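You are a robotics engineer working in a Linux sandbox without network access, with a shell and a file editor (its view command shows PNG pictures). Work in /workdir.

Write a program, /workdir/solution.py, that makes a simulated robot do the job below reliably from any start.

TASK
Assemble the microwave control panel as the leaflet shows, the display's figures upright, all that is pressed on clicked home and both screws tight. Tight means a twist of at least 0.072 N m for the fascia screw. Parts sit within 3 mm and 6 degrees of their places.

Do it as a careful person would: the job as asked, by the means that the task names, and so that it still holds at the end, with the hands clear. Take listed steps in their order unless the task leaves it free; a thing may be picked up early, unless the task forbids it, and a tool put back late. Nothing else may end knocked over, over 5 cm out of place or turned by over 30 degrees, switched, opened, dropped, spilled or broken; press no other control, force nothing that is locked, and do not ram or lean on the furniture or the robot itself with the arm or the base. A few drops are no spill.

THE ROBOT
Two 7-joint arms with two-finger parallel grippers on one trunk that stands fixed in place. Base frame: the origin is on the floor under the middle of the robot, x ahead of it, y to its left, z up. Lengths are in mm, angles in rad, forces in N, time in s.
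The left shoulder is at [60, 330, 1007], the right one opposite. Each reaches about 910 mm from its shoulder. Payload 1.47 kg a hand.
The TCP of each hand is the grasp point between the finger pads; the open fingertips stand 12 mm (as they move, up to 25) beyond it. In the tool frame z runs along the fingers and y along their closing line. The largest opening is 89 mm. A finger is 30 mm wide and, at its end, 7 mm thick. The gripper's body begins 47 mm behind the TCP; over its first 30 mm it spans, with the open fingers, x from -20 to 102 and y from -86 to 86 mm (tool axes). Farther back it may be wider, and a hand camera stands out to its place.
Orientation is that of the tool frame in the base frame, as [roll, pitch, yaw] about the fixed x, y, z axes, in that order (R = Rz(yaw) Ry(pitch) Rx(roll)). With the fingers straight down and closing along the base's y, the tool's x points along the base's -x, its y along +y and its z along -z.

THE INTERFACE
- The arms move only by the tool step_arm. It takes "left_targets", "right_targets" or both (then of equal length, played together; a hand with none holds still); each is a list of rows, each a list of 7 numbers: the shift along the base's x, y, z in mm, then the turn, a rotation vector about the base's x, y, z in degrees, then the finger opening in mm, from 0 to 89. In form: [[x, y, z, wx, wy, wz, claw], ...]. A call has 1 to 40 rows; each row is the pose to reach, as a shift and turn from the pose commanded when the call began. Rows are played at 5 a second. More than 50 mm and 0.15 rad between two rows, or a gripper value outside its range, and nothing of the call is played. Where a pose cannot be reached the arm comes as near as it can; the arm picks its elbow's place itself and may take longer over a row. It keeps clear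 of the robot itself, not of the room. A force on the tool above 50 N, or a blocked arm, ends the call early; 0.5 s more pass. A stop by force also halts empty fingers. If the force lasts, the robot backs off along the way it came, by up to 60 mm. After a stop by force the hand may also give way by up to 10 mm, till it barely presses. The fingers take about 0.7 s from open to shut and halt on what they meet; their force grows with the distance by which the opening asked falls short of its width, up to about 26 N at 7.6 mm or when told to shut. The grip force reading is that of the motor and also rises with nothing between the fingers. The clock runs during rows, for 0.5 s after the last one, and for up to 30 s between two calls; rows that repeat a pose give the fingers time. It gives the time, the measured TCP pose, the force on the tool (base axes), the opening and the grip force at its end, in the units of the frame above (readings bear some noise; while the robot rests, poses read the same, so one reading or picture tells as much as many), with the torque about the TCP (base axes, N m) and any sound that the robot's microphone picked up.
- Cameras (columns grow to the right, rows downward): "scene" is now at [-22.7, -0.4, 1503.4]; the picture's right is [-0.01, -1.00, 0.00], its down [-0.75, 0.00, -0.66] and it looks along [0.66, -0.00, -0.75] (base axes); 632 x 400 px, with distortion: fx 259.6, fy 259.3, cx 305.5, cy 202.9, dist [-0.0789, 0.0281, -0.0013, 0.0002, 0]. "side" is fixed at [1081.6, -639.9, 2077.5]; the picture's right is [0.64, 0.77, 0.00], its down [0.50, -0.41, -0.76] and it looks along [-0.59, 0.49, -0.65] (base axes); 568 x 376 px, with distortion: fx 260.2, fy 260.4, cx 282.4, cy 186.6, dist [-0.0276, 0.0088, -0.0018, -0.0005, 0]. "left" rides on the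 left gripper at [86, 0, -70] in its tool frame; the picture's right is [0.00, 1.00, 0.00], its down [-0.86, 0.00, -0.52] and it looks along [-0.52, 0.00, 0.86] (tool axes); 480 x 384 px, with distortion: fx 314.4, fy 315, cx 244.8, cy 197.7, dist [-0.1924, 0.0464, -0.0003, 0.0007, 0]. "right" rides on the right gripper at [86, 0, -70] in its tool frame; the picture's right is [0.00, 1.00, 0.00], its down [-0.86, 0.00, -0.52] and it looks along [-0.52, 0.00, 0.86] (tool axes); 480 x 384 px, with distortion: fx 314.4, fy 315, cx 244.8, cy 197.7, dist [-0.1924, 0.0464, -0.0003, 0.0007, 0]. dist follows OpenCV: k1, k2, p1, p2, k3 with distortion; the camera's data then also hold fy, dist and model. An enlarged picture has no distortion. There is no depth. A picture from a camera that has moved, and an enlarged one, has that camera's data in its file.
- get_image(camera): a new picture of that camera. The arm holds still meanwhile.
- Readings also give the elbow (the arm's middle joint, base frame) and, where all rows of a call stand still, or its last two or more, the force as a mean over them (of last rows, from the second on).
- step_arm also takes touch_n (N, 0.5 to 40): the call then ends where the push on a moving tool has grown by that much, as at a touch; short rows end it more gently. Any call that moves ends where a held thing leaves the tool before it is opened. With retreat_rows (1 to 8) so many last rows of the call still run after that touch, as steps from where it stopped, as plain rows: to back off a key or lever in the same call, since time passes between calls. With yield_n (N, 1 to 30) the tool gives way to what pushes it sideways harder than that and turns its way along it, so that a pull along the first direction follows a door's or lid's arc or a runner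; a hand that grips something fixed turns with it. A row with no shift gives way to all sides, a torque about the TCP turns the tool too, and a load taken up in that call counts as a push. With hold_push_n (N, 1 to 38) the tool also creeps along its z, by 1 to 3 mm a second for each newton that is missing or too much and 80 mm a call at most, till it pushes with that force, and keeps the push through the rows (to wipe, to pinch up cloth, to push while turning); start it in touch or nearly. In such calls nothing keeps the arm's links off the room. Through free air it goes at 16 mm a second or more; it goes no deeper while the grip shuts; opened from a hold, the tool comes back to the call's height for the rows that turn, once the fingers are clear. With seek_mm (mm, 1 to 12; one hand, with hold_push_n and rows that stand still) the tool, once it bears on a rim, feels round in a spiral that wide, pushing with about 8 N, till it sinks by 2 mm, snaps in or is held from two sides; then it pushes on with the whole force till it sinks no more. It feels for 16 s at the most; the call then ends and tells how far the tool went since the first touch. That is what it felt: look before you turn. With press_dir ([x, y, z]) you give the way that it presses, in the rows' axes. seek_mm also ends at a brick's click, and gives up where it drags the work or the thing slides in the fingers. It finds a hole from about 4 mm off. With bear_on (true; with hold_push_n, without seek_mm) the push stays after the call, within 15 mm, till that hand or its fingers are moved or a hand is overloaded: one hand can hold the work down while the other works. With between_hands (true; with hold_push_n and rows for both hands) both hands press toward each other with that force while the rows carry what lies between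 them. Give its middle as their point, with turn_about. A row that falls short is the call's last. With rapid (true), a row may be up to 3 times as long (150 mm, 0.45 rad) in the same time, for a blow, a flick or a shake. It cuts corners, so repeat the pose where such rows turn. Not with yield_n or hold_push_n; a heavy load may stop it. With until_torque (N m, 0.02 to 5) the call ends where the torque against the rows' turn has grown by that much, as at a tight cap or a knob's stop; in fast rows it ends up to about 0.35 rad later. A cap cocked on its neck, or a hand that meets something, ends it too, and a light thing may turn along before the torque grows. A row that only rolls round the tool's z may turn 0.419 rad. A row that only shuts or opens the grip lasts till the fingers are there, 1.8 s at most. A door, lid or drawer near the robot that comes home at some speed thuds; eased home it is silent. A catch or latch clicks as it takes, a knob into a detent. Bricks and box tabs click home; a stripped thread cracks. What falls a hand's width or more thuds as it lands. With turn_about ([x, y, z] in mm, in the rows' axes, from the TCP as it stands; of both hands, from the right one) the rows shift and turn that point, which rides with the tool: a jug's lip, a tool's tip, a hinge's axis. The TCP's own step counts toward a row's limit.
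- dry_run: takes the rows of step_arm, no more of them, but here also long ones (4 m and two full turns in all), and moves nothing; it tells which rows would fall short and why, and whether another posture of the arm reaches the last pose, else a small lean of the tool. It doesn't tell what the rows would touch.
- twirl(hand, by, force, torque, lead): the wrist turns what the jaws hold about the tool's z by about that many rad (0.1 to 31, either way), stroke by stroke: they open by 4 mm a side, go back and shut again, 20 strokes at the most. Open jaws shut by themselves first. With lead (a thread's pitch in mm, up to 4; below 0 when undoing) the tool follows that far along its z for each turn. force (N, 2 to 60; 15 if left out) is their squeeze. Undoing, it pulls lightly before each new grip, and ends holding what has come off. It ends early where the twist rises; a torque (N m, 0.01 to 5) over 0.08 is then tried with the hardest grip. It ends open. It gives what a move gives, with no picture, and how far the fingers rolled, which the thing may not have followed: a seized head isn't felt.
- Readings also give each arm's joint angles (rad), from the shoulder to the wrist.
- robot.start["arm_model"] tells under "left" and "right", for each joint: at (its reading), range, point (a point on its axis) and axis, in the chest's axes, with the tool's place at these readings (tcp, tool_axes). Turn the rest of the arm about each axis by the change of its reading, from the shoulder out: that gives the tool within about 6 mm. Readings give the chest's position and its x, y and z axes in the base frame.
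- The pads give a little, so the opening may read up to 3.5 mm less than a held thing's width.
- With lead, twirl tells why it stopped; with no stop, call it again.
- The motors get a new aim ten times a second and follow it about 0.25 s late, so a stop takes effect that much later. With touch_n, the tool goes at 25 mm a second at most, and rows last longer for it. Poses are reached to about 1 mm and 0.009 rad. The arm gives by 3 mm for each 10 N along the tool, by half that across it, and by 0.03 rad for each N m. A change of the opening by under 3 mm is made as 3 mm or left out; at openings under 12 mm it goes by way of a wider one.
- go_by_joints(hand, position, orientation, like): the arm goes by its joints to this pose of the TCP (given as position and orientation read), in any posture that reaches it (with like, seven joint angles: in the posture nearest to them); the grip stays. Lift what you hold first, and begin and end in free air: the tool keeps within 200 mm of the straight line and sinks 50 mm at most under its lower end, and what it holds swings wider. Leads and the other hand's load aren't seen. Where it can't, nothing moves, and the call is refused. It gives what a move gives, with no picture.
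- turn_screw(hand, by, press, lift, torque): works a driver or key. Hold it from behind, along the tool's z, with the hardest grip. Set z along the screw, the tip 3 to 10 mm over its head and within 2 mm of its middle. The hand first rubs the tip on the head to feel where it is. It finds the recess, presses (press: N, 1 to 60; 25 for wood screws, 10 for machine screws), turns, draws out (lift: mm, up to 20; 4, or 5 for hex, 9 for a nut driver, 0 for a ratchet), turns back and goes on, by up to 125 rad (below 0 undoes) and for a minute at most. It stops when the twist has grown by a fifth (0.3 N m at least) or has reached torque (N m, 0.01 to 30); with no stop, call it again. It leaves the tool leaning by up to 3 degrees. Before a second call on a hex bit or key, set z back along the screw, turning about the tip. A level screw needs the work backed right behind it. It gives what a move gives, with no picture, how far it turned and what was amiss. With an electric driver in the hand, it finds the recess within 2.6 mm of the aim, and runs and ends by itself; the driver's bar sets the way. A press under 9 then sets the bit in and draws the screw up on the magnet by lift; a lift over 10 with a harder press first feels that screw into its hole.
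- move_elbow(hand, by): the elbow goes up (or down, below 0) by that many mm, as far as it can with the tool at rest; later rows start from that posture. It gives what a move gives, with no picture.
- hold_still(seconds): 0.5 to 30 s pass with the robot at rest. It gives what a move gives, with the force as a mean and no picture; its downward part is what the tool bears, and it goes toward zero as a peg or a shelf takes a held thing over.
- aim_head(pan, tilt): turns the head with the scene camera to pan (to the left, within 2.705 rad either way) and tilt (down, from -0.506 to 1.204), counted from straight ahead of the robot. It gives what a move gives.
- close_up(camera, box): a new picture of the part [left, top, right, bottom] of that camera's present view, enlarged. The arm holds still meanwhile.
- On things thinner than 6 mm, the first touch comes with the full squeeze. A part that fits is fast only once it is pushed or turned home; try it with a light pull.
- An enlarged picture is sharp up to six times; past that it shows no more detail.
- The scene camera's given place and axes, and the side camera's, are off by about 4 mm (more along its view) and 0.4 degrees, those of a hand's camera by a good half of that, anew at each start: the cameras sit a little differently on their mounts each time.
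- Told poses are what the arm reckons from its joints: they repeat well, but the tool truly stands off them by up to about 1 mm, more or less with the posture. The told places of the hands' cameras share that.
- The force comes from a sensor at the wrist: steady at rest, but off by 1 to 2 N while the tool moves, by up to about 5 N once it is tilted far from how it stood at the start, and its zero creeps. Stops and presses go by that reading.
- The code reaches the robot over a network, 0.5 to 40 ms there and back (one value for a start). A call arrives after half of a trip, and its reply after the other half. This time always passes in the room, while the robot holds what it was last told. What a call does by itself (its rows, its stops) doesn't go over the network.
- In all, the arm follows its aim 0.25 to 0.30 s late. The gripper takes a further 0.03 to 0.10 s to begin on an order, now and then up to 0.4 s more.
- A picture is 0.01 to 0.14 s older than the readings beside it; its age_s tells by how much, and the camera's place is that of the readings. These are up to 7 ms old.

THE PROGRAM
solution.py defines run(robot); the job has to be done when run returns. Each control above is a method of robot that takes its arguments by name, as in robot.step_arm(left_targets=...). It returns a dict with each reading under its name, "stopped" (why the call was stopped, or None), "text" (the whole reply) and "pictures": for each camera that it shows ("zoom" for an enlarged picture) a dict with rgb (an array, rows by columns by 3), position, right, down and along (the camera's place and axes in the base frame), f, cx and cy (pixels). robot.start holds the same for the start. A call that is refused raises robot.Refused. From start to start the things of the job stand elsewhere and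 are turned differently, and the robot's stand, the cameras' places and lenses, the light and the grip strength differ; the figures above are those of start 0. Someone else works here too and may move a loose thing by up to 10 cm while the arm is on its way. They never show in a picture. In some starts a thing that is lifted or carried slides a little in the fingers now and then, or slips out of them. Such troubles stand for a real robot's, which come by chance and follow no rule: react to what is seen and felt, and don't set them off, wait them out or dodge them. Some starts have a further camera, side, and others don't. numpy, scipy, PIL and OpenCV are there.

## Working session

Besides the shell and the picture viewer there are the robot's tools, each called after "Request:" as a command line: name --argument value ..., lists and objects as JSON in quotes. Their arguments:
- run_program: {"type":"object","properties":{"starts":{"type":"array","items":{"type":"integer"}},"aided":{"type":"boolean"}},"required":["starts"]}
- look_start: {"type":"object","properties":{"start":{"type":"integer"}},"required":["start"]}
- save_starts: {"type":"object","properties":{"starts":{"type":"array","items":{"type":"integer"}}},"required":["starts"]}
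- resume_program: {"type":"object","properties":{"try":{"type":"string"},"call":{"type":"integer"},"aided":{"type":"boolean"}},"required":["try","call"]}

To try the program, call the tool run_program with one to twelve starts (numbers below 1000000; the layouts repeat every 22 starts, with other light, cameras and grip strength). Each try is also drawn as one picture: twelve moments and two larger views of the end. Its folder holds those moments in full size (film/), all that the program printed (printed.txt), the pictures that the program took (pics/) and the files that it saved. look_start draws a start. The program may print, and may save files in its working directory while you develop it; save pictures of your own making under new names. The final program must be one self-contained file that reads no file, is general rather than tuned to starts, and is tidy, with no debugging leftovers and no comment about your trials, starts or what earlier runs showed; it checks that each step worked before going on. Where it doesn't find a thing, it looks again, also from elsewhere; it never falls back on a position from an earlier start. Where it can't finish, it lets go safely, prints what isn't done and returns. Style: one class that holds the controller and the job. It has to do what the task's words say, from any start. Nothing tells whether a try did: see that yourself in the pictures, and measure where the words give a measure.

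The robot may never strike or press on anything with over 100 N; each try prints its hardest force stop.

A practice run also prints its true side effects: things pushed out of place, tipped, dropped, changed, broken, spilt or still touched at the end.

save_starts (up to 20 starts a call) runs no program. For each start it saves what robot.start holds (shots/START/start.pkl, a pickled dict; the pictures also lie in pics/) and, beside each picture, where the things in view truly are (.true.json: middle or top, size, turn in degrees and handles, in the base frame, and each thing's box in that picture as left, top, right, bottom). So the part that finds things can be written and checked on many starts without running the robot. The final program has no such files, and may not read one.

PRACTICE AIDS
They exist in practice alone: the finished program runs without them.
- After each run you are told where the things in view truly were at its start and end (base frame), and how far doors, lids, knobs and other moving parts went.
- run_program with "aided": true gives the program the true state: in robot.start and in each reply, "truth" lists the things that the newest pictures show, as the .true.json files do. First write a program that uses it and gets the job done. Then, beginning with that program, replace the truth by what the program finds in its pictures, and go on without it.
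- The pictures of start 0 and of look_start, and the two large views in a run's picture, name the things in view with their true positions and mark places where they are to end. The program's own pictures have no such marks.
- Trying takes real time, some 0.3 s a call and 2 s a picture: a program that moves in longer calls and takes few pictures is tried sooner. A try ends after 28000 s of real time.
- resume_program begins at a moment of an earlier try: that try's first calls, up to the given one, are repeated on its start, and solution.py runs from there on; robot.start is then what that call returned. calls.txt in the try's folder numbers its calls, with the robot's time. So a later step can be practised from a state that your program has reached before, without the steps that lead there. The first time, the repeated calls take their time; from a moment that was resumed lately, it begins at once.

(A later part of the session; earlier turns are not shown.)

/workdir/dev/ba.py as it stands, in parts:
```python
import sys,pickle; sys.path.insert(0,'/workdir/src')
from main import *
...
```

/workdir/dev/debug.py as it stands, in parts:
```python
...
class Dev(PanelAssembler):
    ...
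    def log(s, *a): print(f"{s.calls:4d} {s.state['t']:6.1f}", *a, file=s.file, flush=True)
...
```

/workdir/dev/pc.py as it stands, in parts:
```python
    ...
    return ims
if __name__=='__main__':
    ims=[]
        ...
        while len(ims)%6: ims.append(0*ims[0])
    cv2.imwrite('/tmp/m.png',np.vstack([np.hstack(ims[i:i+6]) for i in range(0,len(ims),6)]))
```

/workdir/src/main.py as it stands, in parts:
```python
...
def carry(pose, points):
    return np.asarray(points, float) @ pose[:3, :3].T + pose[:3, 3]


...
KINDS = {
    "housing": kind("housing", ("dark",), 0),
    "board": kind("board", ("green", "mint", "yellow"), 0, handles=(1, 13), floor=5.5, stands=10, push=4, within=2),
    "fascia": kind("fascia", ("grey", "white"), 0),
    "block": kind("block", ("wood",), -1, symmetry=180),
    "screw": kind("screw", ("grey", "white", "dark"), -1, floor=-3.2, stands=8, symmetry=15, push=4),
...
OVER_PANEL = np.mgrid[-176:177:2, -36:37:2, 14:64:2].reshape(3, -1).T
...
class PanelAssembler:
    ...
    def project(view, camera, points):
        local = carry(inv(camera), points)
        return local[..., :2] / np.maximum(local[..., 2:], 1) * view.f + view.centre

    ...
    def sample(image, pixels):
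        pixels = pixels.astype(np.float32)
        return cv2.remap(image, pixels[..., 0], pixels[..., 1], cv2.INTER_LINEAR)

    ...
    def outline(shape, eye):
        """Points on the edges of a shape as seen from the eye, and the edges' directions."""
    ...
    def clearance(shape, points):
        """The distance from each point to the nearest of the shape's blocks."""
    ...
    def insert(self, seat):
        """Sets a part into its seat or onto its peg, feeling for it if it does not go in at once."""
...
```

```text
Try 5 to click a display on failed: the fingers did not get the display.
Try 6 to click a display on failed: the fingers did not get the display.
GAVE UP click a display on
dropped buzzer 0.96
Try 1 to click a buzzer on failed: dropped.
dropped buzzer 0.74
Try 1 to click a buzzer on failed: dropped.
dropped relay 0.89
Try 1 to click a relay on failed: dropped.
dropped relay 0.7
Try 1 to click a relay on failed: dropped.
Try 1 to click a relay on failed: the fingers did not get the relay.
Try 2 to click a relay on failed: it is not where it was seen.
dropped relay 0.77
Try 1 to click a relay on failed: dropped.
Try 2 to click a relay on failed: the fingers met something over the relay.
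dropped relay 0.78
Try 1 to click a relay on failed: dropped.
Try 2 to click a relay on failed: the relay is nowhere to be seen.

start 13: the program ran to its end; ended at 1420 s after 1035 calls; force stops 0; side effects: none; picture: runs/105_start13/film.png
truly, at the start (base frame, mm): panel housing middle [620.0, 48.0, 759.0], turned -96.0 degrees; panel circuit board middle [732.0, 14.0, 768.0], turned -86.0 degrees; panel fascia middle [812.0, 47.0, 755.0], turned -91.0 degrees; display module middle [594.0, 326.0, 751.0], turned -102.0 degrees; plug-in relay middle [663.0, 261.0, 748.0], turned -88.0 degrees; plug-in relay middle [643.0, 380.0, 748.0], turned -112.0 degrees; buzzer middle [661.0, 438.0, 747.0], turned -124.0 degrees; blue panel button middle [526.0, -161.0, 746.0], turned -98.0 degrees; yellow panel button middle [620.0, -186.0, 746.0], turned -72.0 degrees; white panel button middle [580.0, -300.0, 746.0], turned -72.0 degrees; red panel button middle [532.0, -70.0, 746.0], turned -94.0 degrees; green panel button middle [661.0, -189.0, 746.0], turned -80.0 degrees; panel knob middle [706.0, 321.0, 748.0], turned -104.0 degrees; panel knob middle [800.0, 298.0, 748.0], turned -87.0 degrees; fascia screw middle [772.0, -177.0, 757.0], turned -123.0 degrees; fascia screw middle [753.0, -208.0, 757.0], turned -123.0 degrees
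truly, at the end (base frame, mm): panel housing middle [620.0, 48.0, 759.0], turned -96.0 degrees; panel circuit board middle [619.0, 48.0, 774.0], turned -96.0 degrees; panel fascia middle [619.0, 48.0, 767.0], turned -96.0 degrees; display module middle [627.0, 118.0, 770.0], turned -97.0 degrees; plug-in relay middle [663.0, 261.0, 748.0], turned -88.0 degrees; plug-in relay middle [643.0, 380.0, 748.0], turned -112.0 degrees; buzzer middle [661.0, 438.0, 747.0], turned -124.0 degrees; blue panel button middle [609.0, 63.0, 789.0], turned 97.0 degrees; yellow panel button middle [620.0, -186.0, 746.0], turned -72.0 degrees; white panel button middle [603.0, 12.0, 789.0], turned -55.0 degrees; red panel button middle [532.0, -70.0, 746.0], turned -94.0 degrees; green panel button middle [598.0, -40.0, 789.0], turned -67.0 degrees; panel knob middle [606.0, -77.0, 792.0], turned -82.0 degrees; panel knob middle [800.0, 298.0, 748.0], turned -87.0 degrees; fascia screw middle [753.0, -208.0, 757.0], turned -123.0 degrees; board rest middle [732.0, 14.0, 745.0], turned -86.0 degrees
dropped screw 0.96
Try 1 to set the left screw in failed: dropped.
dropped blue button 0.99
Try 1 to click button 1 on failed: dropped.
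Try 2 to click button 1 on failed: it is not where it was seen.
dropped white button 0.73
Try 1 to click button 3 on failed: dropped.
dropped green button 0.7
Try 1 to click button 5 on failed: dropped.
dropped knob 0.81
Try 1 to click knob 1 on failed: dropped.
Try 2 to click knob 1 on failed: the fingers did not get the knob.
Try 3 to click knob 1 on failed: the fingers did not get the knob.
Try 4 to click knob 1 on failed: the fingers did not get the knob.
Try 5 to click knob 1 on failed: the fingers did not get the knob.
Try 6 to click knob 1 on failed: the fingers did not get the knob.
GAVE UP click knob 1 on
dropped knob 0.97
Try 1 to click knob 2 on failed: dropped.

start 14: the program ran to its end; ended at 1356 s after 1024 calls; force stops 0; side effects: none; picture: runs/105_start14/film.png
truly, at the start (base frame, mm): panel housing middle [606.0, 15.0, 759.0], turned -100.0 degrees; panel circuit board middle [730.0, -7.0, 768.0], turned -97.0 degrees; panel fascia middle [827.0, -21.0, 755.0], turned -95.0 degrees; display module middle [537.0, 283.0, 751.0], turned -121.0 degrees; plug-in relay middle [770.0, 232.0, 748.0], turned -87.0 degrees; plug-in relay middle [623.0, 338.0, 748.0], turned -66.0 degrees; buzzer middle [676.0, 359.0, 747.0], turned -125.0 degrees; blue panel button middle [554.0, -218.0, 746.0], turned -95.0 degrees; yellow panel button middle [624.0, -202.0, 746.0], turned -95.0 degrees; white panel button middle [568.0, -287.0, 746.0], turned -68.0 degrees; red panel button middle [696.0, -216.0, 746.0], turned -85.0 degrees; green panel button middle [653.0, -242.0, 746.0], turned -72.0 degrees; panel knob middle [730.0, 227.0, 748.0], turned -96.0 degrees; panel knob middle [662.0, 232.0, 748.0], turned -66.0 degrees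; fascia screw middle [750.0, -192.0, 757.0], turned -90.0 degrees; fascia screw middle [750.0, -228.0, 757.0], turned -90.0 degrees
truly, at the end (base frame, mm): panel housing middle [605.0, 15.0, 759.0], turned -100.0 degrees; panel circuit board middle [605.0, 15.0, 774.0], turned -100.0 degrees; panel fascia middle [605.0, 15.0, 767.0], turned -100.0 degrees; display module middle [617.0, 84.0, 769.0], turned -100.0 degrees; plug-in relay middle [770.0, 232.0, 748.0], turned -87.0 degrees; plug-in relay middle [623.0, 338.0, 748.0], turned -66.0 degrees; buzzer middle [676.0, 359.0, 747.0], turned -125.0 degrees; yellow panel button middle [624.0, -202.0, 746.0], turned -95.0 degrees; white panel button middle [586.0, -20.0, 789.0], turned -75.0 degrees; red panel button middle [696.0, -216.0, 746.0], turned -85.0 degrees; green panel button middle [577.0, -72.0, 789.0], turned 59.0 degrees; panel knob middle [583.0, -109.0, 792.0], turned -122.0 degrees; panel knob middle [627.0, 139.0, 792.0], turned -88.0 degrees; fascia screw middle [644.0, 148.0, 785.0], turned -109.0 degrees; fascia screw middle [633.0, 170.0, 782.0], turned -76.0 degrees; board rest middle [730.0, -7.0, 745.0], turned -97.0 degrees
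dropped screw 0.96
Try 1 to set the left screw in failed: dropped.
dropped blue button 0.98
Try 1 to click button 1 on failed: dropped.
dropped white button 0.59
Try 1 to click button 3 on failed: dropped.
dropped green button 0.96
Try 1 to click button 5 on failed: dropped.
dropped knob 0.98
Try 1 to click knob 1 on failed: dropped.
dropped knob 0.84
Try 1 to click knob 2 on failed: dropped.

start 15: the program ran to its end; ended at 1099 s after 807 calls; force stops 0; side effects: none; picture: runs/105_start15/film.png
truly, at the start (base frame, mm): panel housing middle [608.0, 29.0, 759.0], turned -103.0 degrees; panel circuit board middle [758.0, 6.0, 768.0], turned -90.0 degrees; panel fascia middle [847.0, 67.0, 755.0], turned -85.0 degrees; display module middle [588.0, 342.0, 751.0], turned -109.0 degrees; plug-in relay middle [704.0, 245.0, 748.0], turned -79.0 degrees; plug-in relay middle [699.0, 355.0, 748.0], turned -59.0 degrees; buzzer middle [756.0, 369.0, 747.0], turned -115.0 degrees; blue panel button middle [568.0, -221.0, 746.0], turned -93.0 degrees; yellow panel button middle [603.0, -206.0, 746.0], turned -67.0 degrees; white panel button middle [517.0, -199.0, 746.0], turned -83.0 degrees; red panel button middle [640.0, -188.0, 746.0], turned -109.0 degrees; green panel button middle [528.0, -253.0, 746.0], turned -128.0 degrees; panel knob middle [755.0, 225.0, 748.0], turned -75.0 degrees; panel knob middle [821.0, 315.0, 748.0], turned -86.0 degrees; fascia screw middle [734.0, -199.0, 757.0], turned -116.0 degrees; fascia screw middle [718.0, -231.0, 757.0], turned -116.0 degrees
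truly, at the end (base frame, mm): panel housing middle [608.0, 29.0, 759.0], turned -103.0 degrees; panel circuit board middle [608.0, 30.0, 774.0], turned -104.0 degrees; panel fascia middle [847.0, 67.0, 755.0], turned -85.0 degrees; display module middle [567.0, 154.0, 751.0], turned -101.0 degrees; plug-in relay middle [654.0, -16.0, 747.0], turned -79.0 degrees; plug-in relay middle [661.0, -42.0, 747.0], turned 42.0 degrees; buzzer middle [657.0, 9.0, 747.0], turned -37.0 degrees; blue panel button middle [568.0, -221.0, 746.0], turned -93.0 degrees; yellow panel button middle [603.0, -206.0, 746.0], turned -67.0 degrees; white panel button middle [517.0, -199.0, 746.0], turned -83.0 degrees; red panel button middle [640.0, -188.0, 746.0], turned -109.0 degrees; green panel button middle [528.0, -253.0, 746.0], turned -128.0 degrees; panel knob middle [755.0, 225.0, 748.0], turned -75.0 degrees; panel knob middle [821.0, 315.0, 748.0], turned -86.0 degrees; fascia screw middle [734.0, -199.0, 757.0], turned -116.0 degrees; fascia screw middle [718.0, -231.0, 757.0], turned -116.0 degrees
dropped display 0.83
Try 1 to click a display on failed: dropped.
Try 2 to click a display on failed: the fingers did not get the display.
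Try 3 to click a display on failed: the fingers did not get the display.
Try 4 to click a display on failed: the fingers did not get the display.
Try 5 to click a display on failed: the fingers did not get the display.
Try 6 to click a display on failed: the fingers did not get the display.
GAVE UP click a display on
dropped buzzer 0.82
Try 1 to click a buzzer on failed: dropped.
Try 2 to click a buzzer on failed: the fingers did not get the buzzer.
Try 3 to click a buzzer on failed: the fingers did not get the buzzer.
Try 4 to click a buzzer on failed: the fingers did not get the buzzer.
Try 5 to click a buzzer on failed: the fingers did not get the buzzer.
Try 6 to click a buzzer on failed: the fingers did not get the buzzer.
GAVE UP click a buzzer on
dropped relay 0.66
Try 1 to click a relay on failed: dropped.
dropped relay 0.75
Try 1 to click a relay on failed: dropped.
Try 2 to click a relay on failed: the fingers did not get the relay.
Try 3 to click a relay on failed: the fingers did not get the relay.
Try 4 to click a relay on failed: the fingers did not get the relay.
Try 5 to click a relay on failed: the fingers did not get the relay.
Try 6 to click a relay on failed: the fingers did not get the relay.
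GAVE UP click a relay on
dropped relay 0.82
Try 1 to click a relay on failed: dropped.
Try 2 to click a relay on failed: the fingers did not get the relay.
Try 3 to click a relay on failed: the fingers did not get the relay.
Try 4 to click a relay on failed: the fingers did not get the relay.
Try 5 to click a relay on failed: the fingers did not get the relay.
Try 6 to click a relay on failed: the fingers did not get the relay.
GAVE UP click a relay on

start 16: the program ran to its end; ended at 1167 s after 865 calls; force stops 0; side effects: none; picture: runs/105_start16/film.png
truly, at the start (base frame, mm): panel housing middle [605.0, 22.0, 759.0], turned -98.0 degrees; panel circuit board middle [720.0, 94.0, 768.0], turned -90.0 degrees; panel fascia middle [823.0, -22.0, 755.0], turned -87.0 degrees; display module middle [605.0, 311.0, 751.0], turned -105.0 degrees; plug-in relay middle [776.0, 247.0, 748.0], turned -79.0 degrees; plug-in relay middle [716.0, 330.0, 748.0], turned -97.0 degrees; buzzer middle [723.0, 417.0, 747.0], turned -73.0 degrees; blue panel button middle [778.0, -245.0, 746.0], turned -107.0 degrees; yellow panel button middle [521.0, -108.0, 746.0], turned -74.0 degrees; white panel button middle [665.0, -329.0, 746.0], turned -114.0 degrees; red panel button middle [568.0, -196.0, 746.0], turned -101.0 degrees; green panel button middle [524.0, -193.0, 746.0], turned -111.0 degrees; panel knob middle [648.0, 238.0, 748.0], turned -101.0 degrees; panel knob middle [813.0, 379.0, 748.0], turned -82.0 degrees; fascia screw middle [739.0, -149.0, 757.0], turned -117.0 degrees; fascia screw middle [723.0, -181.0, 757.0], turned -117.0 degrees
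truly, at the end (base frame, mm): panel housing middle [605.0, 22.0, 759.0], turned -98.0 degrees; panel circuit board middle [605.0, 22.0, 774.0], turned -98.0 degrees; panel fascia middle [823.0, -22.0, 755.0], turned -87.0 degrees; display module middle [691.0, 129.0, 751.0], turned -77.0 degrees; plug-in relay middle [612.0, -9.0, 767.0], turned 82.0 degrees; plug-in relay middle [607.0, -47.0, 767.0], turned -98.0 degrees; buzzer middle [646.0, -81.0, 747.0], turned 57.0 degrees; blue panel button middle [778.0, -245.0, 746.0], turned -107.0 degrees; yellow panel button middle [521.0, -108.0, 746.0], turned -74.0 degrees; white panel button middle [665.0, -329.0, 746.0], turned -114.0 degrees; red panel button middle [586.0, -225.0, 746.0], turned 42.0 degrees; green panel button middle [524.0, -193.0, 746.0], turned -111.0 degrees; panel knob middle [648.0, 238.0, 748.0], turned -101.0 degrees; panel knob middle [813.0, 379.0, 748.0], turned -82.0 degrees; fascia screw middle [739.0, -149.0, 757.0], turned -117.0 degrees; fascia screw middle [723.0, -181.0, 757.0], turned -117.0 degrees
dropped display 0.86
Try 1 to click a display on failed: dropped.
Try 2 to click a display on failed: the fingers did not get the display.
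Try 3 to click a display on failed: the fingers did not get the display.
Try 4 to click a display on failed: the fingers did not get the display.
Try 5 to click a display on failed: the fingers did not get the display.
Try 6 to click a display on failed: the fingers did not get the display.
GAVE UP click a display on
dropped buzzer 0.87
Try 1 to click a buzzer on failed: dropped.
Try 2 to click a buzzer on failed: the fingers did not get the buzzer.
Try 3 to click a buzzer on failed: the fingers did not get the buzzer.
Try 4 to click a buzzer on failed: the fingers did not get the buzzer.
Try 5 to click a buzzer on failed: the fingers did not get the buzzer.
Try 6 to click a buzzer on failed: the fingers did not get the buzzer.
GAVE UP click a buzzer on
dropped relay 0.97
Try 1 to click a relay on failed: dropped.
dropped relay 0.99
Try 1 to click a relay on failed: dropped.
dropped relay 0.53
Try 1 to click a relay on failed: dropped.
dropped relay 0.85
Try 1 to click a relay on failed: dropped.

start 17: the program ran to its end; ended at 1440 s after 1052 calls; force stops 0; side effects: none; picture: runs/105_start17/film.png
truly, at the start (base frame, mm): panel housing middle [601.0, 34.0, 759.0], turned -79.0 degrees; panel circuit board middle [732.0, 78.0, 768.0], turned -96.0 degrees; panel fascia middle [822.0, 81.0, 755.0], turned -92.0 degrees; display module middle [614.0, 340.0, 751.0], turned -125.0 degrees; plug-in relay middle [682.0, 265.0, 748.0], turned -101.0 degrees; plug-in relay middle [616.0, 242.0, 748.0], turned -87.0 degrees; buzzer middle [559.0, 348.0, 747.0], turned -58.0 degrees; blue panel button middle [711.0, -161.0, 746.0], turned -117.0 degrees; yellow panel button middle [554.0, -172.0, 746.0], turned -55.0 degrees; white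 panel button middle [741.0, -262.0, 746.0], turned -129.0 degrees; red panel button middle [606.0, -187.0, 746.0], turned -62.0 degrees; green panel button middle [631.0, -279.0, 746.0], turned -122.0 degrees; panel knob middle [773.0, 298.0, 748.0], turned -76.0 degrees; panel knob middle [841.0, 379.0, 748.0], turned -123.0 degrees; fascia screw middle [760.0, -214.0, 757.0], turned -87.0 degrees
truly, at the end (base frame, mm): panel housing middle [601.0, 34.0, 759.0], turned -79.0 degrees; panel circuit board middle [600.0, 34.0, 774.0], turned -79.0 degrees; panel fascia middle [600.0, 35.0, 767.0], turned -79.0 degrees; display module middle [587.0, 103.0, 769.0], turned -79.0 degrees; plug-in relay middle [682.0, 265.0, 748.0], turned -101.0 degrees; plug-in relay middle [616.0, 242.0, 748.0], turned -87.0 degrees; buzzer middle [559.0, 348.0, 747.0], turned -58.0 degrees; blue panel button middle [586.0, 45.0, 789.0], turned -115.0 degrees; yellow panel button middle [554.0, -172.0, 746.0], turned -55.0 degrees; white panel button middle [616.0, -30.0, 788.0], turned -101.0 degrees; red panel button middle [606.0, -187.0, 746.0], turned -62.0 degrees; green panel button middle [606.0, -57.0, 789.0], turned -54.0 degrees; panel knob middle [577.0, 158.0, 792.0], turned -128.0 degrees; panel knob middle [624.0, -90.0, 792.0], turned -172.0 degrees; fascia screw middle [571.0, 189.0, 782.0], turned -34.0 degrees; fascia screw block middle [759.0, -196.0, 748.0], turned -87.0 degrees
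dropped screw 0.89
Try 1 to set the left screw in failed: dropped.
dropped blue button 0.61
Try 1 to click button 1 on failed: dropped.
dropped white button 0.89
Try 1 to click button 3 on failed: dropped.
Try 2 to click button 3 on failed: the fingers did not get the white button.
Try 3 to click button 3 on failed: the fingers did not get the white button.
Try 4 to click button 3 on failed: the fingers did not get the white button.
Try 5 to click button 3 on failed: the fingers did not get the white button.
Try 6 to click button 3 on failed: the fingers did not get the white button.
GAVE UP click button 3 on
dropped green button 0.95
Try 1 to click button 5 on failed: dropped.
dropped knob 0.97
Try 1 to click knob 1 on failed: dropped.
dropped knob 0.99
Try 1 to click knob 2 on failed: dropped.
```

```bash
cd /workdir; ls runs/105_*/nov*.pkl | wc -l; cat > dev/nov.py <<'EOF'
import sys, glob, pickle, numpy as np, cv2
sys.path.insert(0, '/workdir/src')
from main import *
def load(f):
    name, b, n, panel, t = pickle.load(open(f, 'rb'))
    for v in b + n: v.image = v.image.astype(np.float32)
    return name, b, n, panel, [(carry(inv(panel.pose), x['centre']), x.get('tilt')) for x in t]
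if __name__ == '__main__':
    rows = []
    for f in sys.argv[1:]:
        name, b, n, panel, t = load(f); row = []
        for v0, v1 in zip(b, n):
            d = np.log(v1.image + 12) - np.log(v0.image + 12); d = norm(d - np.median(d, (0, 1)), axis=2)
            row += [v1.image[110:275, :, ::-1], np.dstack([d * 400] * 3)[110:275]]
        im = np.clip(np.hstack(row), 0, 255).astype(np.uint8); cv2.putText(im, f[9:] + name, (5, 15), 0, 0.5, (0, 255, 255), 1); rows.append(im)
    cv2.imwrite('/tmp/m.png', np.vstack(rows))
EOF
grep -h "NOVEL " runs/105_start0/log.txt runs/105_start15/log.txt runs/105_start2/log.txt| cut -c1-130 | awk 'NR%2==1' | head -30; python3 dev/nov.py $(ls runs/105_start0/nov*.pkl | sed -n '1p;6p') $(ls runs/105_start15/nov*.pkl | sed -n '1p;6p') $(ls runs/105_start2/nov*.pkl | sed -n '1p;4p;9p')
```

```text
156
 122  158.8   NOVEL display 1.00 [-90 -36  40] truth [('[-113.5 105.1 12.0]', 90)]
 175  241.8   NOVEL display 1.00 [-90 -36  38] truth [('[-113.1 105.1 12.0]', 90)]
 227  324.9   NOVEL display 1.00 [-90 -36  40] truth [('[-113.2 104.8 12.0]', 90)]
 412  590.2   NOVEL buzzer 0.06 [146   6  24] truth [('[4.5 -82.7 7.0]', 180)]
 613  861.8   NOVEL relay 0.01 [138  14  34] truth [('[48.9 104.9 7.0]', 90), ('[-9.9 106.0 7.0]', 90)]
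 945 1333.0   NOVEL relay 0.09 [-34 -36  30] truth [('[-91.9 -69.9 7.0]', 90), ('[29.8 11.2 27.0]', 0)]
 122  158.5   NOVEL display 0.99 [ 82 -36  38] truth [('[-112.0 -68.2 11.0]', 180)]
 174  229.4   NOVEL display 0.98 [ 82 -36  38] truth [('[-111.7 -68.9 11.0]', 180)]
 226  302.6   NOVEL display 0.98 [ 82 -36  38] truth [('[-112.0 -68.4 11.0]', 180)]
 307  413.3   NOVEL buzzer 0.99 [144 -36  58] truth [('[20.1 47.0 7.0]', 180)]
 365  500.4   NOVEL buzzer 0.99 [144 -36  62] truth [('[19.8 46.4 7.0]', 180)]
 458  625.1   NOVEL relay 0.94 [-102   18   22] truth [('[-232.7 43.5 8.0]', 0), ('[-101.0 17.6 26.0]', 0)]
 551  751.0   NOVEL relay 0.92 [ 68 -36  36] truth [('[-232.5 43.3 8.0]', 0), ('[56.1 66.3 7.0]', 90)]
 603  823.3   NOVEL relay 0.92 [ 68 -36  36] truth [('[-232.4 43.7 8.0]', 0), ('[56.2 66.6 7.0]', 90)]
 690  939.0   NOVEL relay 0.92 [ 80 -36  38] truth [('[33.9 55.1 7.0]', 90), ('[57.6 67.9 7.0]', 90)]
 742 1009.6   NOVEL relay 0.94 [ 80 -36  36] truth [('[32.8 55.6 7.0]', 90), ('[56.4 68.4 7.0]', 90)]
 794 1079.1   NOVEL relay 0.94 [ 80 -36  36] truth [('[33.3 56.0 7.0]', 90), ('[57.0 68.8 7.0]', 90)]
 383  505.8   NOVEL blue button 0.76 [146 -12  46] truth [('[143.8 -11.9 48.0]', 0)]
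 604  810.7   NOVEL green button 0.66 [ 56 -36  34] truth [('[137.7 -51.5 6.0]', 0)]
 656  888.1   NOVEL green button 0.63 [ 56 -36  34] truth [('[137.2 -51.7 6.0]', 0)]
 708  965.2   NOVEL green button 0.63 [ 56 -36  32] truth [('[137.4 -51.9 6.0]', 0)]
 789 1072.5   NOVEL knob 0.61 [ 64 -36  32] truth [('[-321.0 37.5 8.0]', 0), ('[-152.6 20.2 50.0]', 0)]
 841 1149.0   NOVEL knob 0.55 [ 64 -36  32] truth [('[-321.4 37.1 8.0]', 0), ('[-153.0 19.9 50.0]', 0)]
 928 1276.0   NOVEL knob 0.72 [ 90 -36  46] truth [('[-71.9 25.3 50.0]', 0), ('[-152.9 20.2 50.0]', 0)]
```

View /tmp/m.png

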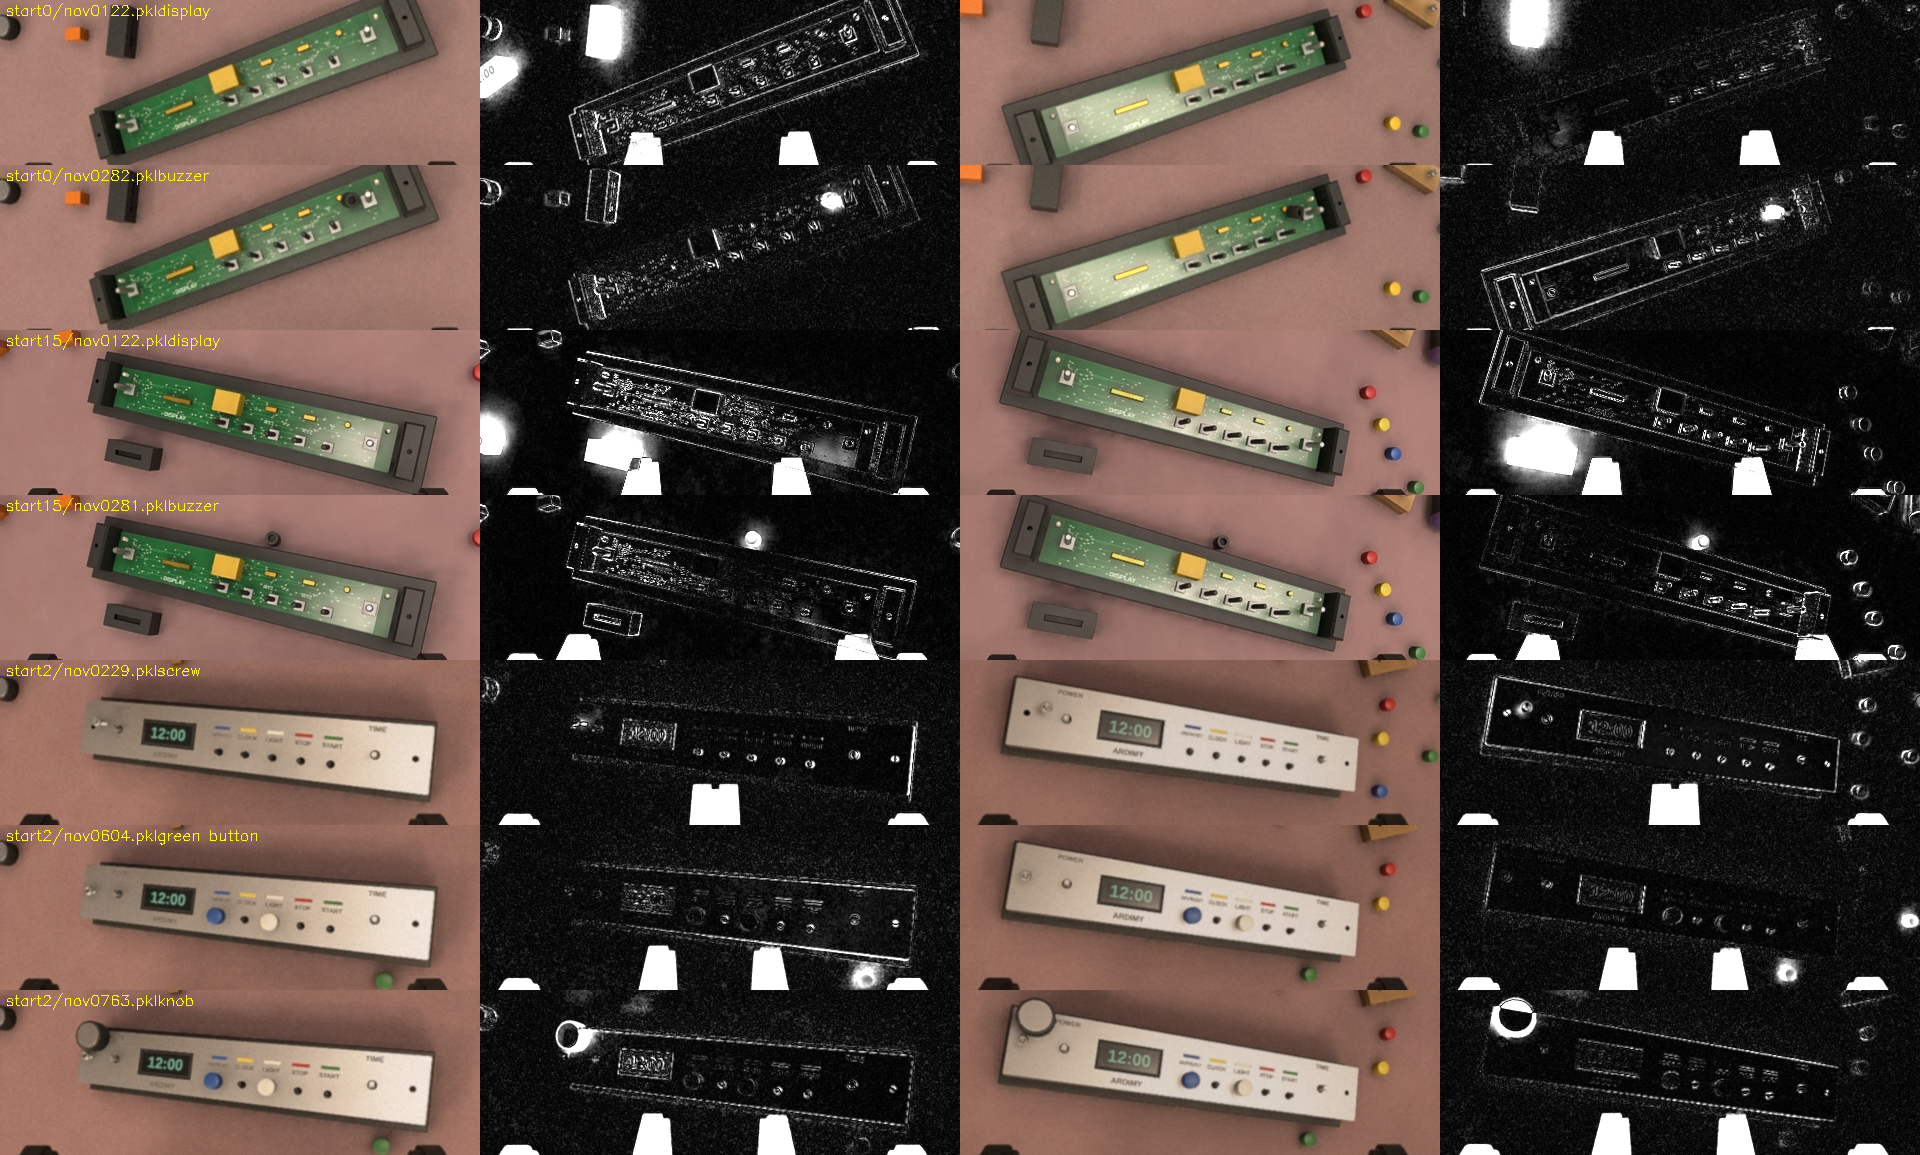

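```bash
cd /workdir; cat > dev/nov2.py <<'EOF'
import sys; sys.path.insert(0, '/workdir/dev')
from nov import *
from multiprocessing import Pool
P = PanelAssembler
SEATS = np.array([(-70, 0, 29), (103, 12, 25), (30, 11, 27), (68, 11, 27), (-126, 0, 52), (126, 0, 52)])
def novelty(b, n, cells, size):
    old, new = (np.log(cv2.GaussianBlur(v.image, (0, 0), BL) + 20) for v in (b, n))
    new -= np.median(new - old, (0, 1))
    k = np.ones((K, K))
    d = norm(new - np.clip(new, cv2.erode(old, k), cv2.dilate(old, k)), axis=2)
    ch = np.clip(d / SC - OFF, 0, 1)
    for v in (b, n):
        shape, tool = v.blockers[0]
        for blk in shape:
            px = P.project(v, inv(tool) @ v.camera, P.outline([blk], (inv(tool) @ v.camera)[:3, 3])[0])
            m = np.zeros(ch.shape, np.uint8); cv2.fillConvexPoly(m, cv2.convexHull(np.int32(px)), 1); ch[cv2.dilate(m, np.ones((13, 13))) > 0] = 0
    return P.sample(cv2.GaussianBlur(ch, (0, 0), SG * size), P.project(n, n.camera, cells).reshape(37, -1, 2)).ravel()
def one(f):
    name, b, n, panel, t = load(f); sh = KINDS[name]['shape'][0]; size = min(sh[2], sh[3] or 99)
    cells = carry(panel.pose, OVER_PANEL)
    s = np.sqrt(np.prod([novelty(*p, cells, size) for p in zip(b, n)], 0))
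    i = np.argsort(-s)[:8000]; s = s[i] * (P.clearance(panel.shape, OVER_PANEL[i]) > min(5, size / 2)); c = OVER_PANEL[i][s.argmax()]
    on = [(p, tl) for p, tl in t if abs(p[0]) < 178 and abs(p[1]) < 38 and p[2] > 14 and P.clearance(panel.shape, p[None])[0] > -3]
    on = min(on, key=lambda x: norm(x[0] - c)) if on else None
    return f[9:], name, s.max(), c, on
BL, K, SC, OFF, SG = [float(x) for x in sys.argv[1:6]]; K = int(K)
if __name__ == '__main__':
    res = Pool(4).map(one, sorted(glob.glob('runs/105_*/nov*.pkl')))
    neg = sorted([r for r in res if not r[4]], key=lambda r: -r[2]); print('neg', len(neg), [(r[0], r[1][:6], round(r[2], 2), r[3].tolist()) for r in neg[:6]])
    last = None
    for r in res:
        if r[4] and (last is None or norm(last - r[4][0]) > 2 or len(sys.argv) > 7):
            last = r[4][0]
            if len(sys.argv) > 6: print(r[0], r[1], f'{r[2]:.2f}', np.round(r[4][0]), r[4][1], 'err', np.round(r[3] - r[4][0], 1))
    pos = [r for r in res if r[4]]; e = np.array([r[3] - r[4][0] for r in pos]); print('pos', len(pos), 'low', sorted(round(r[2], 2) for r in pos)[:12], 'xy err pct', np.percentile(norm(e[:, :2], axis=1), (50, 75, 90)).round(1), 'z', np.percentile(e[:, 2], (10, 50, 90)).round(1))
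EOF
nproc; python3 dev/nov2.py 0.5 3 0.15 0.3 0.6 v
```

```text
2
neg 97 [('start1/nov0148.pkl', 'displa', np.float32(0.99), [-80, 36, 16]), ('start1/nov0122.pkl', 'displa', np.float32(0.99), [-82, 36, 16]), ('start1/nov0174.pkl', 'displa', np.float32(0.99), [-76, 36, 16]), ('start15/nov0603.pkl', 'relay', np.float32(0.78), [36, 36, 62]), ('start15/nov0629.pkl', 'relay', np.float32(0.78), [36, 36, 62]), ('start15/nov0525.pkl', 'relay', np.float32(0.78), [36, 36, 62])]
start0/nov0282.pkl buzzer 0.96 [111.   5.  27.] 156 err [ 1.5  0.6 -5. ]
start1/nov0281.pkl buzzer 0.96 [25. -1. 25.] 90 err [-1.2  0.6 -3. ]
start11/nov0658.pkl relay 0.99 [15.  4. 26.] 180 err [ 0.9  0.4 -4. ]
start12/nov0280.pkl buzzer 0.92 [87. 15. 25.] 0 err [-0.9 -1.3 -3. ]
start12/nov0516.pkl relay 0.99 [-42.   7.  26.] 0 err [-1.7  0.6 -4. ]
start13/nov0229.pkl screw 0.86 [-142.    4.   51.] 0 err [ 0.5  2.4 -7. ]
start13/nov0341.pkl blue button 0.92 [10.  9. 48.] 180 err [-1.5  0.9 -2. ]
start13/nov0573.pkl white button 0.86 [130. -17.  48.] 0 err [-0.2 -0.5 -2. ]
start13/nov0683.pkl green button 0.93 [133.  13.  48.] 0 err [-0.5  1.1 -2. ]
start13/nov0957.pkl knob 0.90 [116.   6.  56.] 26 err [-2.2  0.2 -8. ]
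start14/nov0229.pkl screw 0.90 [-138.    9.   45.] 80 err [ 2.   1.1 -1. ]
start14/nov0425.pkl blue button 0.75 [-14. -13.  51.] 0 err [0.1 0.6 5. ]
start14/nov0535.pkl white button 0.81 [146.  -9.  48.] 0 err [ 1.7  2.6 -2. ]
start14/nov0645.pkl green button 0.92 [129.  21.  48.] 180 err [ 0.6 -0.7 -2. ]
start14/nov0816.pkl knob 0.82 [-140.    1.   56.] 22 err [ 0.4 -1.3 -8. ]
start14/nov0946.pkl knob 0.42 [67. 14. 50.] 0 err [-5.3 -7.6 -2. ]
start15/nov0458.pkl relay 0.99 [-101.   18.   26.] 0 err [-1.   0.4 -4. ]
start16/nov0459.pkl relay 0.97 [15. 11. 28.] 90 err [-1.3 -0.8 -2. ]
start16/nov0780.pkl relay 0.97 [94.  2. 26.] 0 err [-0.1 -0.3 -4. ]
start17/nov0229.pkl screw 0.90 [-111.    9.   45.] 79 err [ 3.2 -3.1 -1. ]
start17/nov0408.pkl blue button 0.89 [76. 21. 48.] 0 err [ 0.5  1.3 -2. ]
start17/nov0518.pkl white button 0.45 [69.  0. 48.] 0 err [-3.3 -2.1 -2. ]
start17/nov0686.pkl green button 0.89 [100. -13.  50.] 90 err [-0.1  0.8  0. ]
start17/nov0835.pkl knob 0.92 [-129.   11.   56.] 27 err [ 0.6  0.7 -8. ]
start17/nov0962.pkl knob 0.87 [115.   5.  56.] 27 err [-1.3  3.3 -8. ]
start2/nov0229.pkl screw 0.84 [-144.    5.   51.] 0 err [-2.4  3.2 -7. ]
start2/nov0383.pkl blue button 0.92 [144. -12.  48.] 0 err [ 2.2 -0.1 -2. ]
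start2/nov0493.pkl white button 0.67 [68.  5. 48.] 0 err [-1.7 -1.2 -2. ]
start2/nov0763.pkl knob 0.49 [-152.   20.   50.] 0 err [10.4 -4.3 -2. ]
start2/nov0928.pkl knob 0.57 [-72.  25.  50.] 0 err [-0.1  6.7 -4. ]
start3/nov0229.pkl screw 0.79 [-142.    4.   51.] 0 err [-1.6  0.4  1. ]
start3/nov0376.pkl screw 0.90 [-144.    7.   45.] 80 err [-1.5 -2.9 -1. ]
start3/nov0823.pkl green button 0.87 [103.  15.  50.] 90 err [-1.2 -0.9  0. ]
start4/nov0229.pkl screw 0.83 [-51.  18.  45.] 80 err [ 5.1  2.2 -1. ]
start4/nov0428.pkl blue button 0.91 [18. 14. 48.] 0 err [ 0.3  1.8 -2. ]
start4/nov0538.pkl white button 0.57 [156.   4.  48.] 0 err [ 2.   3.8 -2. ]
start4/nov0686.pkl green button 0.92 [136. -18.  48.] 0 err [ 0.   0.4 -2. ]
start4/nov0795.pkl knob 0.88 [-139.   -4.   56.] 23 err [ 1.   1.8 -8. ]
start4/nov0922.pkl knob 0.92 [120.  11.  56.] 25 err [-0.3  1.  -8. ]
pos 59 low [np.float32(0.03), np.float32(0.05), np.float32(0.42), np.float32(0.45), np.float32(0.46), np.float32(0.46), np.float32(0.48), np.float32(0.49), np.float32(0.49), np.float32(0.49), np.float32(0.49), np.float32(0.49)] xy err pct [ 1.9  4.5 10.9] z [-7.2 -2.   0. ]
```

```bash
cd /workdir && cp src/main_v15.py solution.py && wc -l src/main_v15.py src/main.py && diff src/main_v15.py src/main.py; ls dev; cat dev/build.sh dev/b.sh; cat dev/droppanel.py
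```

```text
  1323 src/main_v15.py
  1364 src/main.py
  2687 total
164a165
> OVER_PANEL = np.mgrid[-176:177:2, -36:37:2, 14:64:2].reshape(3, -1).T
192a194
>         self.before = {}
723a726,760
>     def watch(self, focus):
>         """Two pictures of the whole panel, from the right and from the left."""
>         views = []
>         for lean in (18, -18):
>             self.travel("left", self.facing("left", focus, 420, spin(x=lean) @ LOOKING_DOWN))
>             views.append(self.look("left", focus, 170))
>         return SimpleNamespace(focus=focus, views=views)
> 
>     def novelty(self, before, now, points):
>         """How much of the picture around each point has changed from one view to another from the same place."""
>         difference = np.log(now.image + 12) - np.log(before.image + 12)
>         difference = norm(difference - np.median(difference, (0, 1)), axis=2)
>         changed = cv2.morphologyEx(np.clip(difference / 0.25 - 0.3, 0, 1), cv2.MORPH_OPEN, np.ones((3, 3)))
>         pixels = self.project(now, now.camera, points)
>         return self.sample(cv2.GaussianBlur(changed, (0, 0), 5), pixels.reshape(19 * 2 - 1, -1, 2)).ravel()
> 
>     def find_on_panel(self, part, before):
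>         """Looks for a part where the panel has changed since it was watched. Returns whether it lies there."""
>         views, cells = self.watch(before.focus).views, carry(self.panel.pose, OVER_PANEL)
>         score = np.prod([self.novelty(*pair, cells) for pair in zip(before.views, views)], 0)
>         score *= self.clearance(self.panel.shape, OVER_PANEL) > 3
>         self.note(part, before, views, score)
>         if score.max() < 0.1:
>             return False
>         u, v, z = OVER_PANEL[score.argmax()]
>         column = np.array([(u, v, height) for height in np.arange(z, z - 12, -0.5)])
>         foot = column[np.argmax(np.r_[self.clearance(self.panel.shape, column[:-1]), 0] < 0.5)]
>         guess = self.panel.pose @ shift(*foot)
>         pose, quality = self.inspect_small("left", part, guess)
>         self.note2(guess, pose, quality)
>         part.pose = pose if quality > FAINT else guess
>         self.swing("left", self.facing("left", np.array([*LOOKOUTS[1][1:], TABLE]), 480, LOOKING_DOWN))
>         part.room = self.room(self.look("left"), part.shape, guess)
>         return True
> 
810,811c847,848
<         """The least distance from the points to the shape's blocks."""
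<         least = 50.0
---
>         """The distance from each point to the nearest of the shape's blocks."""
>         least = np.full(len(points), 50.0)
816c853
<             least = min(least, (norm(np.maximum(gaps, 0), axis=1) + np.minimum(gaps.max(1), 0)).min())
---
>             least = np.minimum(least, norm(np.maximum(gaps, 0), axis=1) + np.minimum(gaps.max(1), 0))
821,823c858,860
<         points = carry(tool, self.finger_points(span, 5))
<         room = self.sample(part.room, (points[None, :, 1::-1] - MAP[0, 0, ::-1]) / 2)
<         gap = self.clearance(PANEL_HULL, carry(inv(self.panel.pose), points))
---
>         points, on_panel = carry(tool, self.finger_points(span, 5)), self.covers(self.panel, part.pose)
>         room = 6 if on_panel else self.sample(part.room, (points[None, :, 1::-1] - MAP[0, 0, ::-1]) / 2)
>         gap = self.clearance(self.panel.shape if on_panel else PANEL_HULL, carry(inv(self.panel.pose), points)).min()
851,852c888,889
<             gap = min(self.clearance(rest, fingers),
<                       self.clearance(self.panel.shape, carry(inv(self.panel.pose) @ goal, fingers)))
---
>             gap = min(self.clearance(rest, fingers).min(),
>                       self.clearance(self.panel.shape, carry(inv(self.panel.pose) @ goal, fingers)).min())
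894c931
<                 gap = self.clearance(others, carry(pose, self.finger_points(0, 0)))
---
>                 gap = self.clearance(others, carry(pose, self.finger_points(0, 0))).min()
1017c1054,1058
<         if KINDS[name]["socket"] and self.failures in (2, 4):
---
>         if name != "board" and seat not in self.before:
>             self.before[seat] = self.watch(carry(self.panel.pose, (0, 0, 25)))
>         elif name != "board" and self.may_have_fallen(name) and self.find_on_panel(part := new_part(name), self.before[seat]):
>             self.dislodge(part)
>         elif KINDS[name]["socket"] and self.failures in (2, 4):
b.sh
ba.py
build.sh
bundle.py
debug.py
dims.py
dropboard.py
droppanel.py
dropway.py
e1.py
e10.py
e11.py
e12.py
e13.py
e14.py
e15.py
e16.py
e17.py
e18.py
e19.py
e2.py
e20.py
e21.py
e22.py
e3.py
e4.py
e5.py
e6.py
e7.py
e8.py
e9.py
fresh.py
g1.py
g2.py
g3.py
g4.py
ins.py
ins2.py
lib.py
meas.py
mm.py
mont.py
nov.py
nov2.py
off.py
offseat.py
pc.py
qs.py
sc.sh
sh.sh
sm.sh
vis.py
#!/bin/bash
cd /workdir; cat src/main.py dev/debug.py "$@" > solution.py; python3 -c "import ast;ast.parse(open('solution.py').read())"
#!/bin/bash
# usage: dev/b.sh "python statements"
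echo -e "$1" > /tmp/x.py; /workdir/dev/build.sh /tmp/x.py
def _note(s, part, before, views, score):
    t = [x for x in _truth(s, part.name) if len(part.name.split()) == 1 or part.name.split()[0] in x['name']]
    loc = [(_f(carry(inv(s.panel.pose), x['centre'])), x.get('tilt')) for x in t]
    s.log('  NOVEL', part.name, f'{score.max():.2f}', OVER_PANEL[score.argmax()], 'truth', loc)
    h = lambda vs: [SimpleNamespace(**{**vars(v), 'image': v.image.astype(np.float16)}) for v in vs]
    pickle.dump((part.name, h(before.views), h(views), s.panel, t), open(f'nov{s.calls:04d}.pkl', 'wb'))
Dev.note = _note
Dev.note2 = lambda s, g, p, q: s.log('  NOVEL2', _p(g), _p(p), f'{q:.2f}')
def run(robot):
    d = Dev(robot); fetch = d.fetch; done = {}
    seed = int(abs(robot.start['left_position'][0]) * 10) + SEED; rng = np.random.default_rng(seed)
    late = rng.random() < 0.5
    def fake(name, seat):
        if _time.time() - d.t0 > LIMIT: raise SystemExit
        fetch(name, seat)
        if name == 'board' or done.get(seat, 0) >= (1 if late else 2) or late and name == 'display': return
        done[seat] = done.get(seat, 0) + 1; (h, part), = d.held.items()
        d.park(OTHER[h])
        a = d.overhead(h, d.aim[h]); b = d.overhead(h, d.panel.pose @ shift(*seat) @ inv(part.in_hand))
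        for _ in range(200):
            f = rng.uniform(0, 1); p = moved(a, change(a, b) * f)
            if abs(carry(inv(d.panel.pose), (p @ part.in_hand)[:3, 3])[:2] / (170, 22)).max() < 1: break
        d.travel(h, p); d.glide(h, moved(d.aim[h], np.r_[0, 0, -rng.uniform(15, 48), rng.normal(0, 5, 3)]))
        print('dropped', name, round(f, 2)); d.log('DROP', name, f, _p(inv(d.panel.pose) @ d.pose(h) @ part.in_hand))
        d.held.pop(h); d.grip(h, part.span + 12); d.fallen.add(name); d.failures = 0
        raise RuntimeError('dropped')
    d.fetch = fake
    skip = ('tighten', 'buzzer', 'relay', 'right screw', 'button 2', 'button 4') if late else ('fascia', 'screw', 'button', 'knob')
    try:
        for step in list(d.steps()):
            if not any(k in step[0] for k in skip) and not d.attempt(*step):
                print('GAVE UP', step[0]); d.lift_hands(); d.put_back()
                if 'board' in step[0] or 'fascia' in step[0]: break
    except SystemExit: pass
SEED = 1; LIMIT = 1500
```

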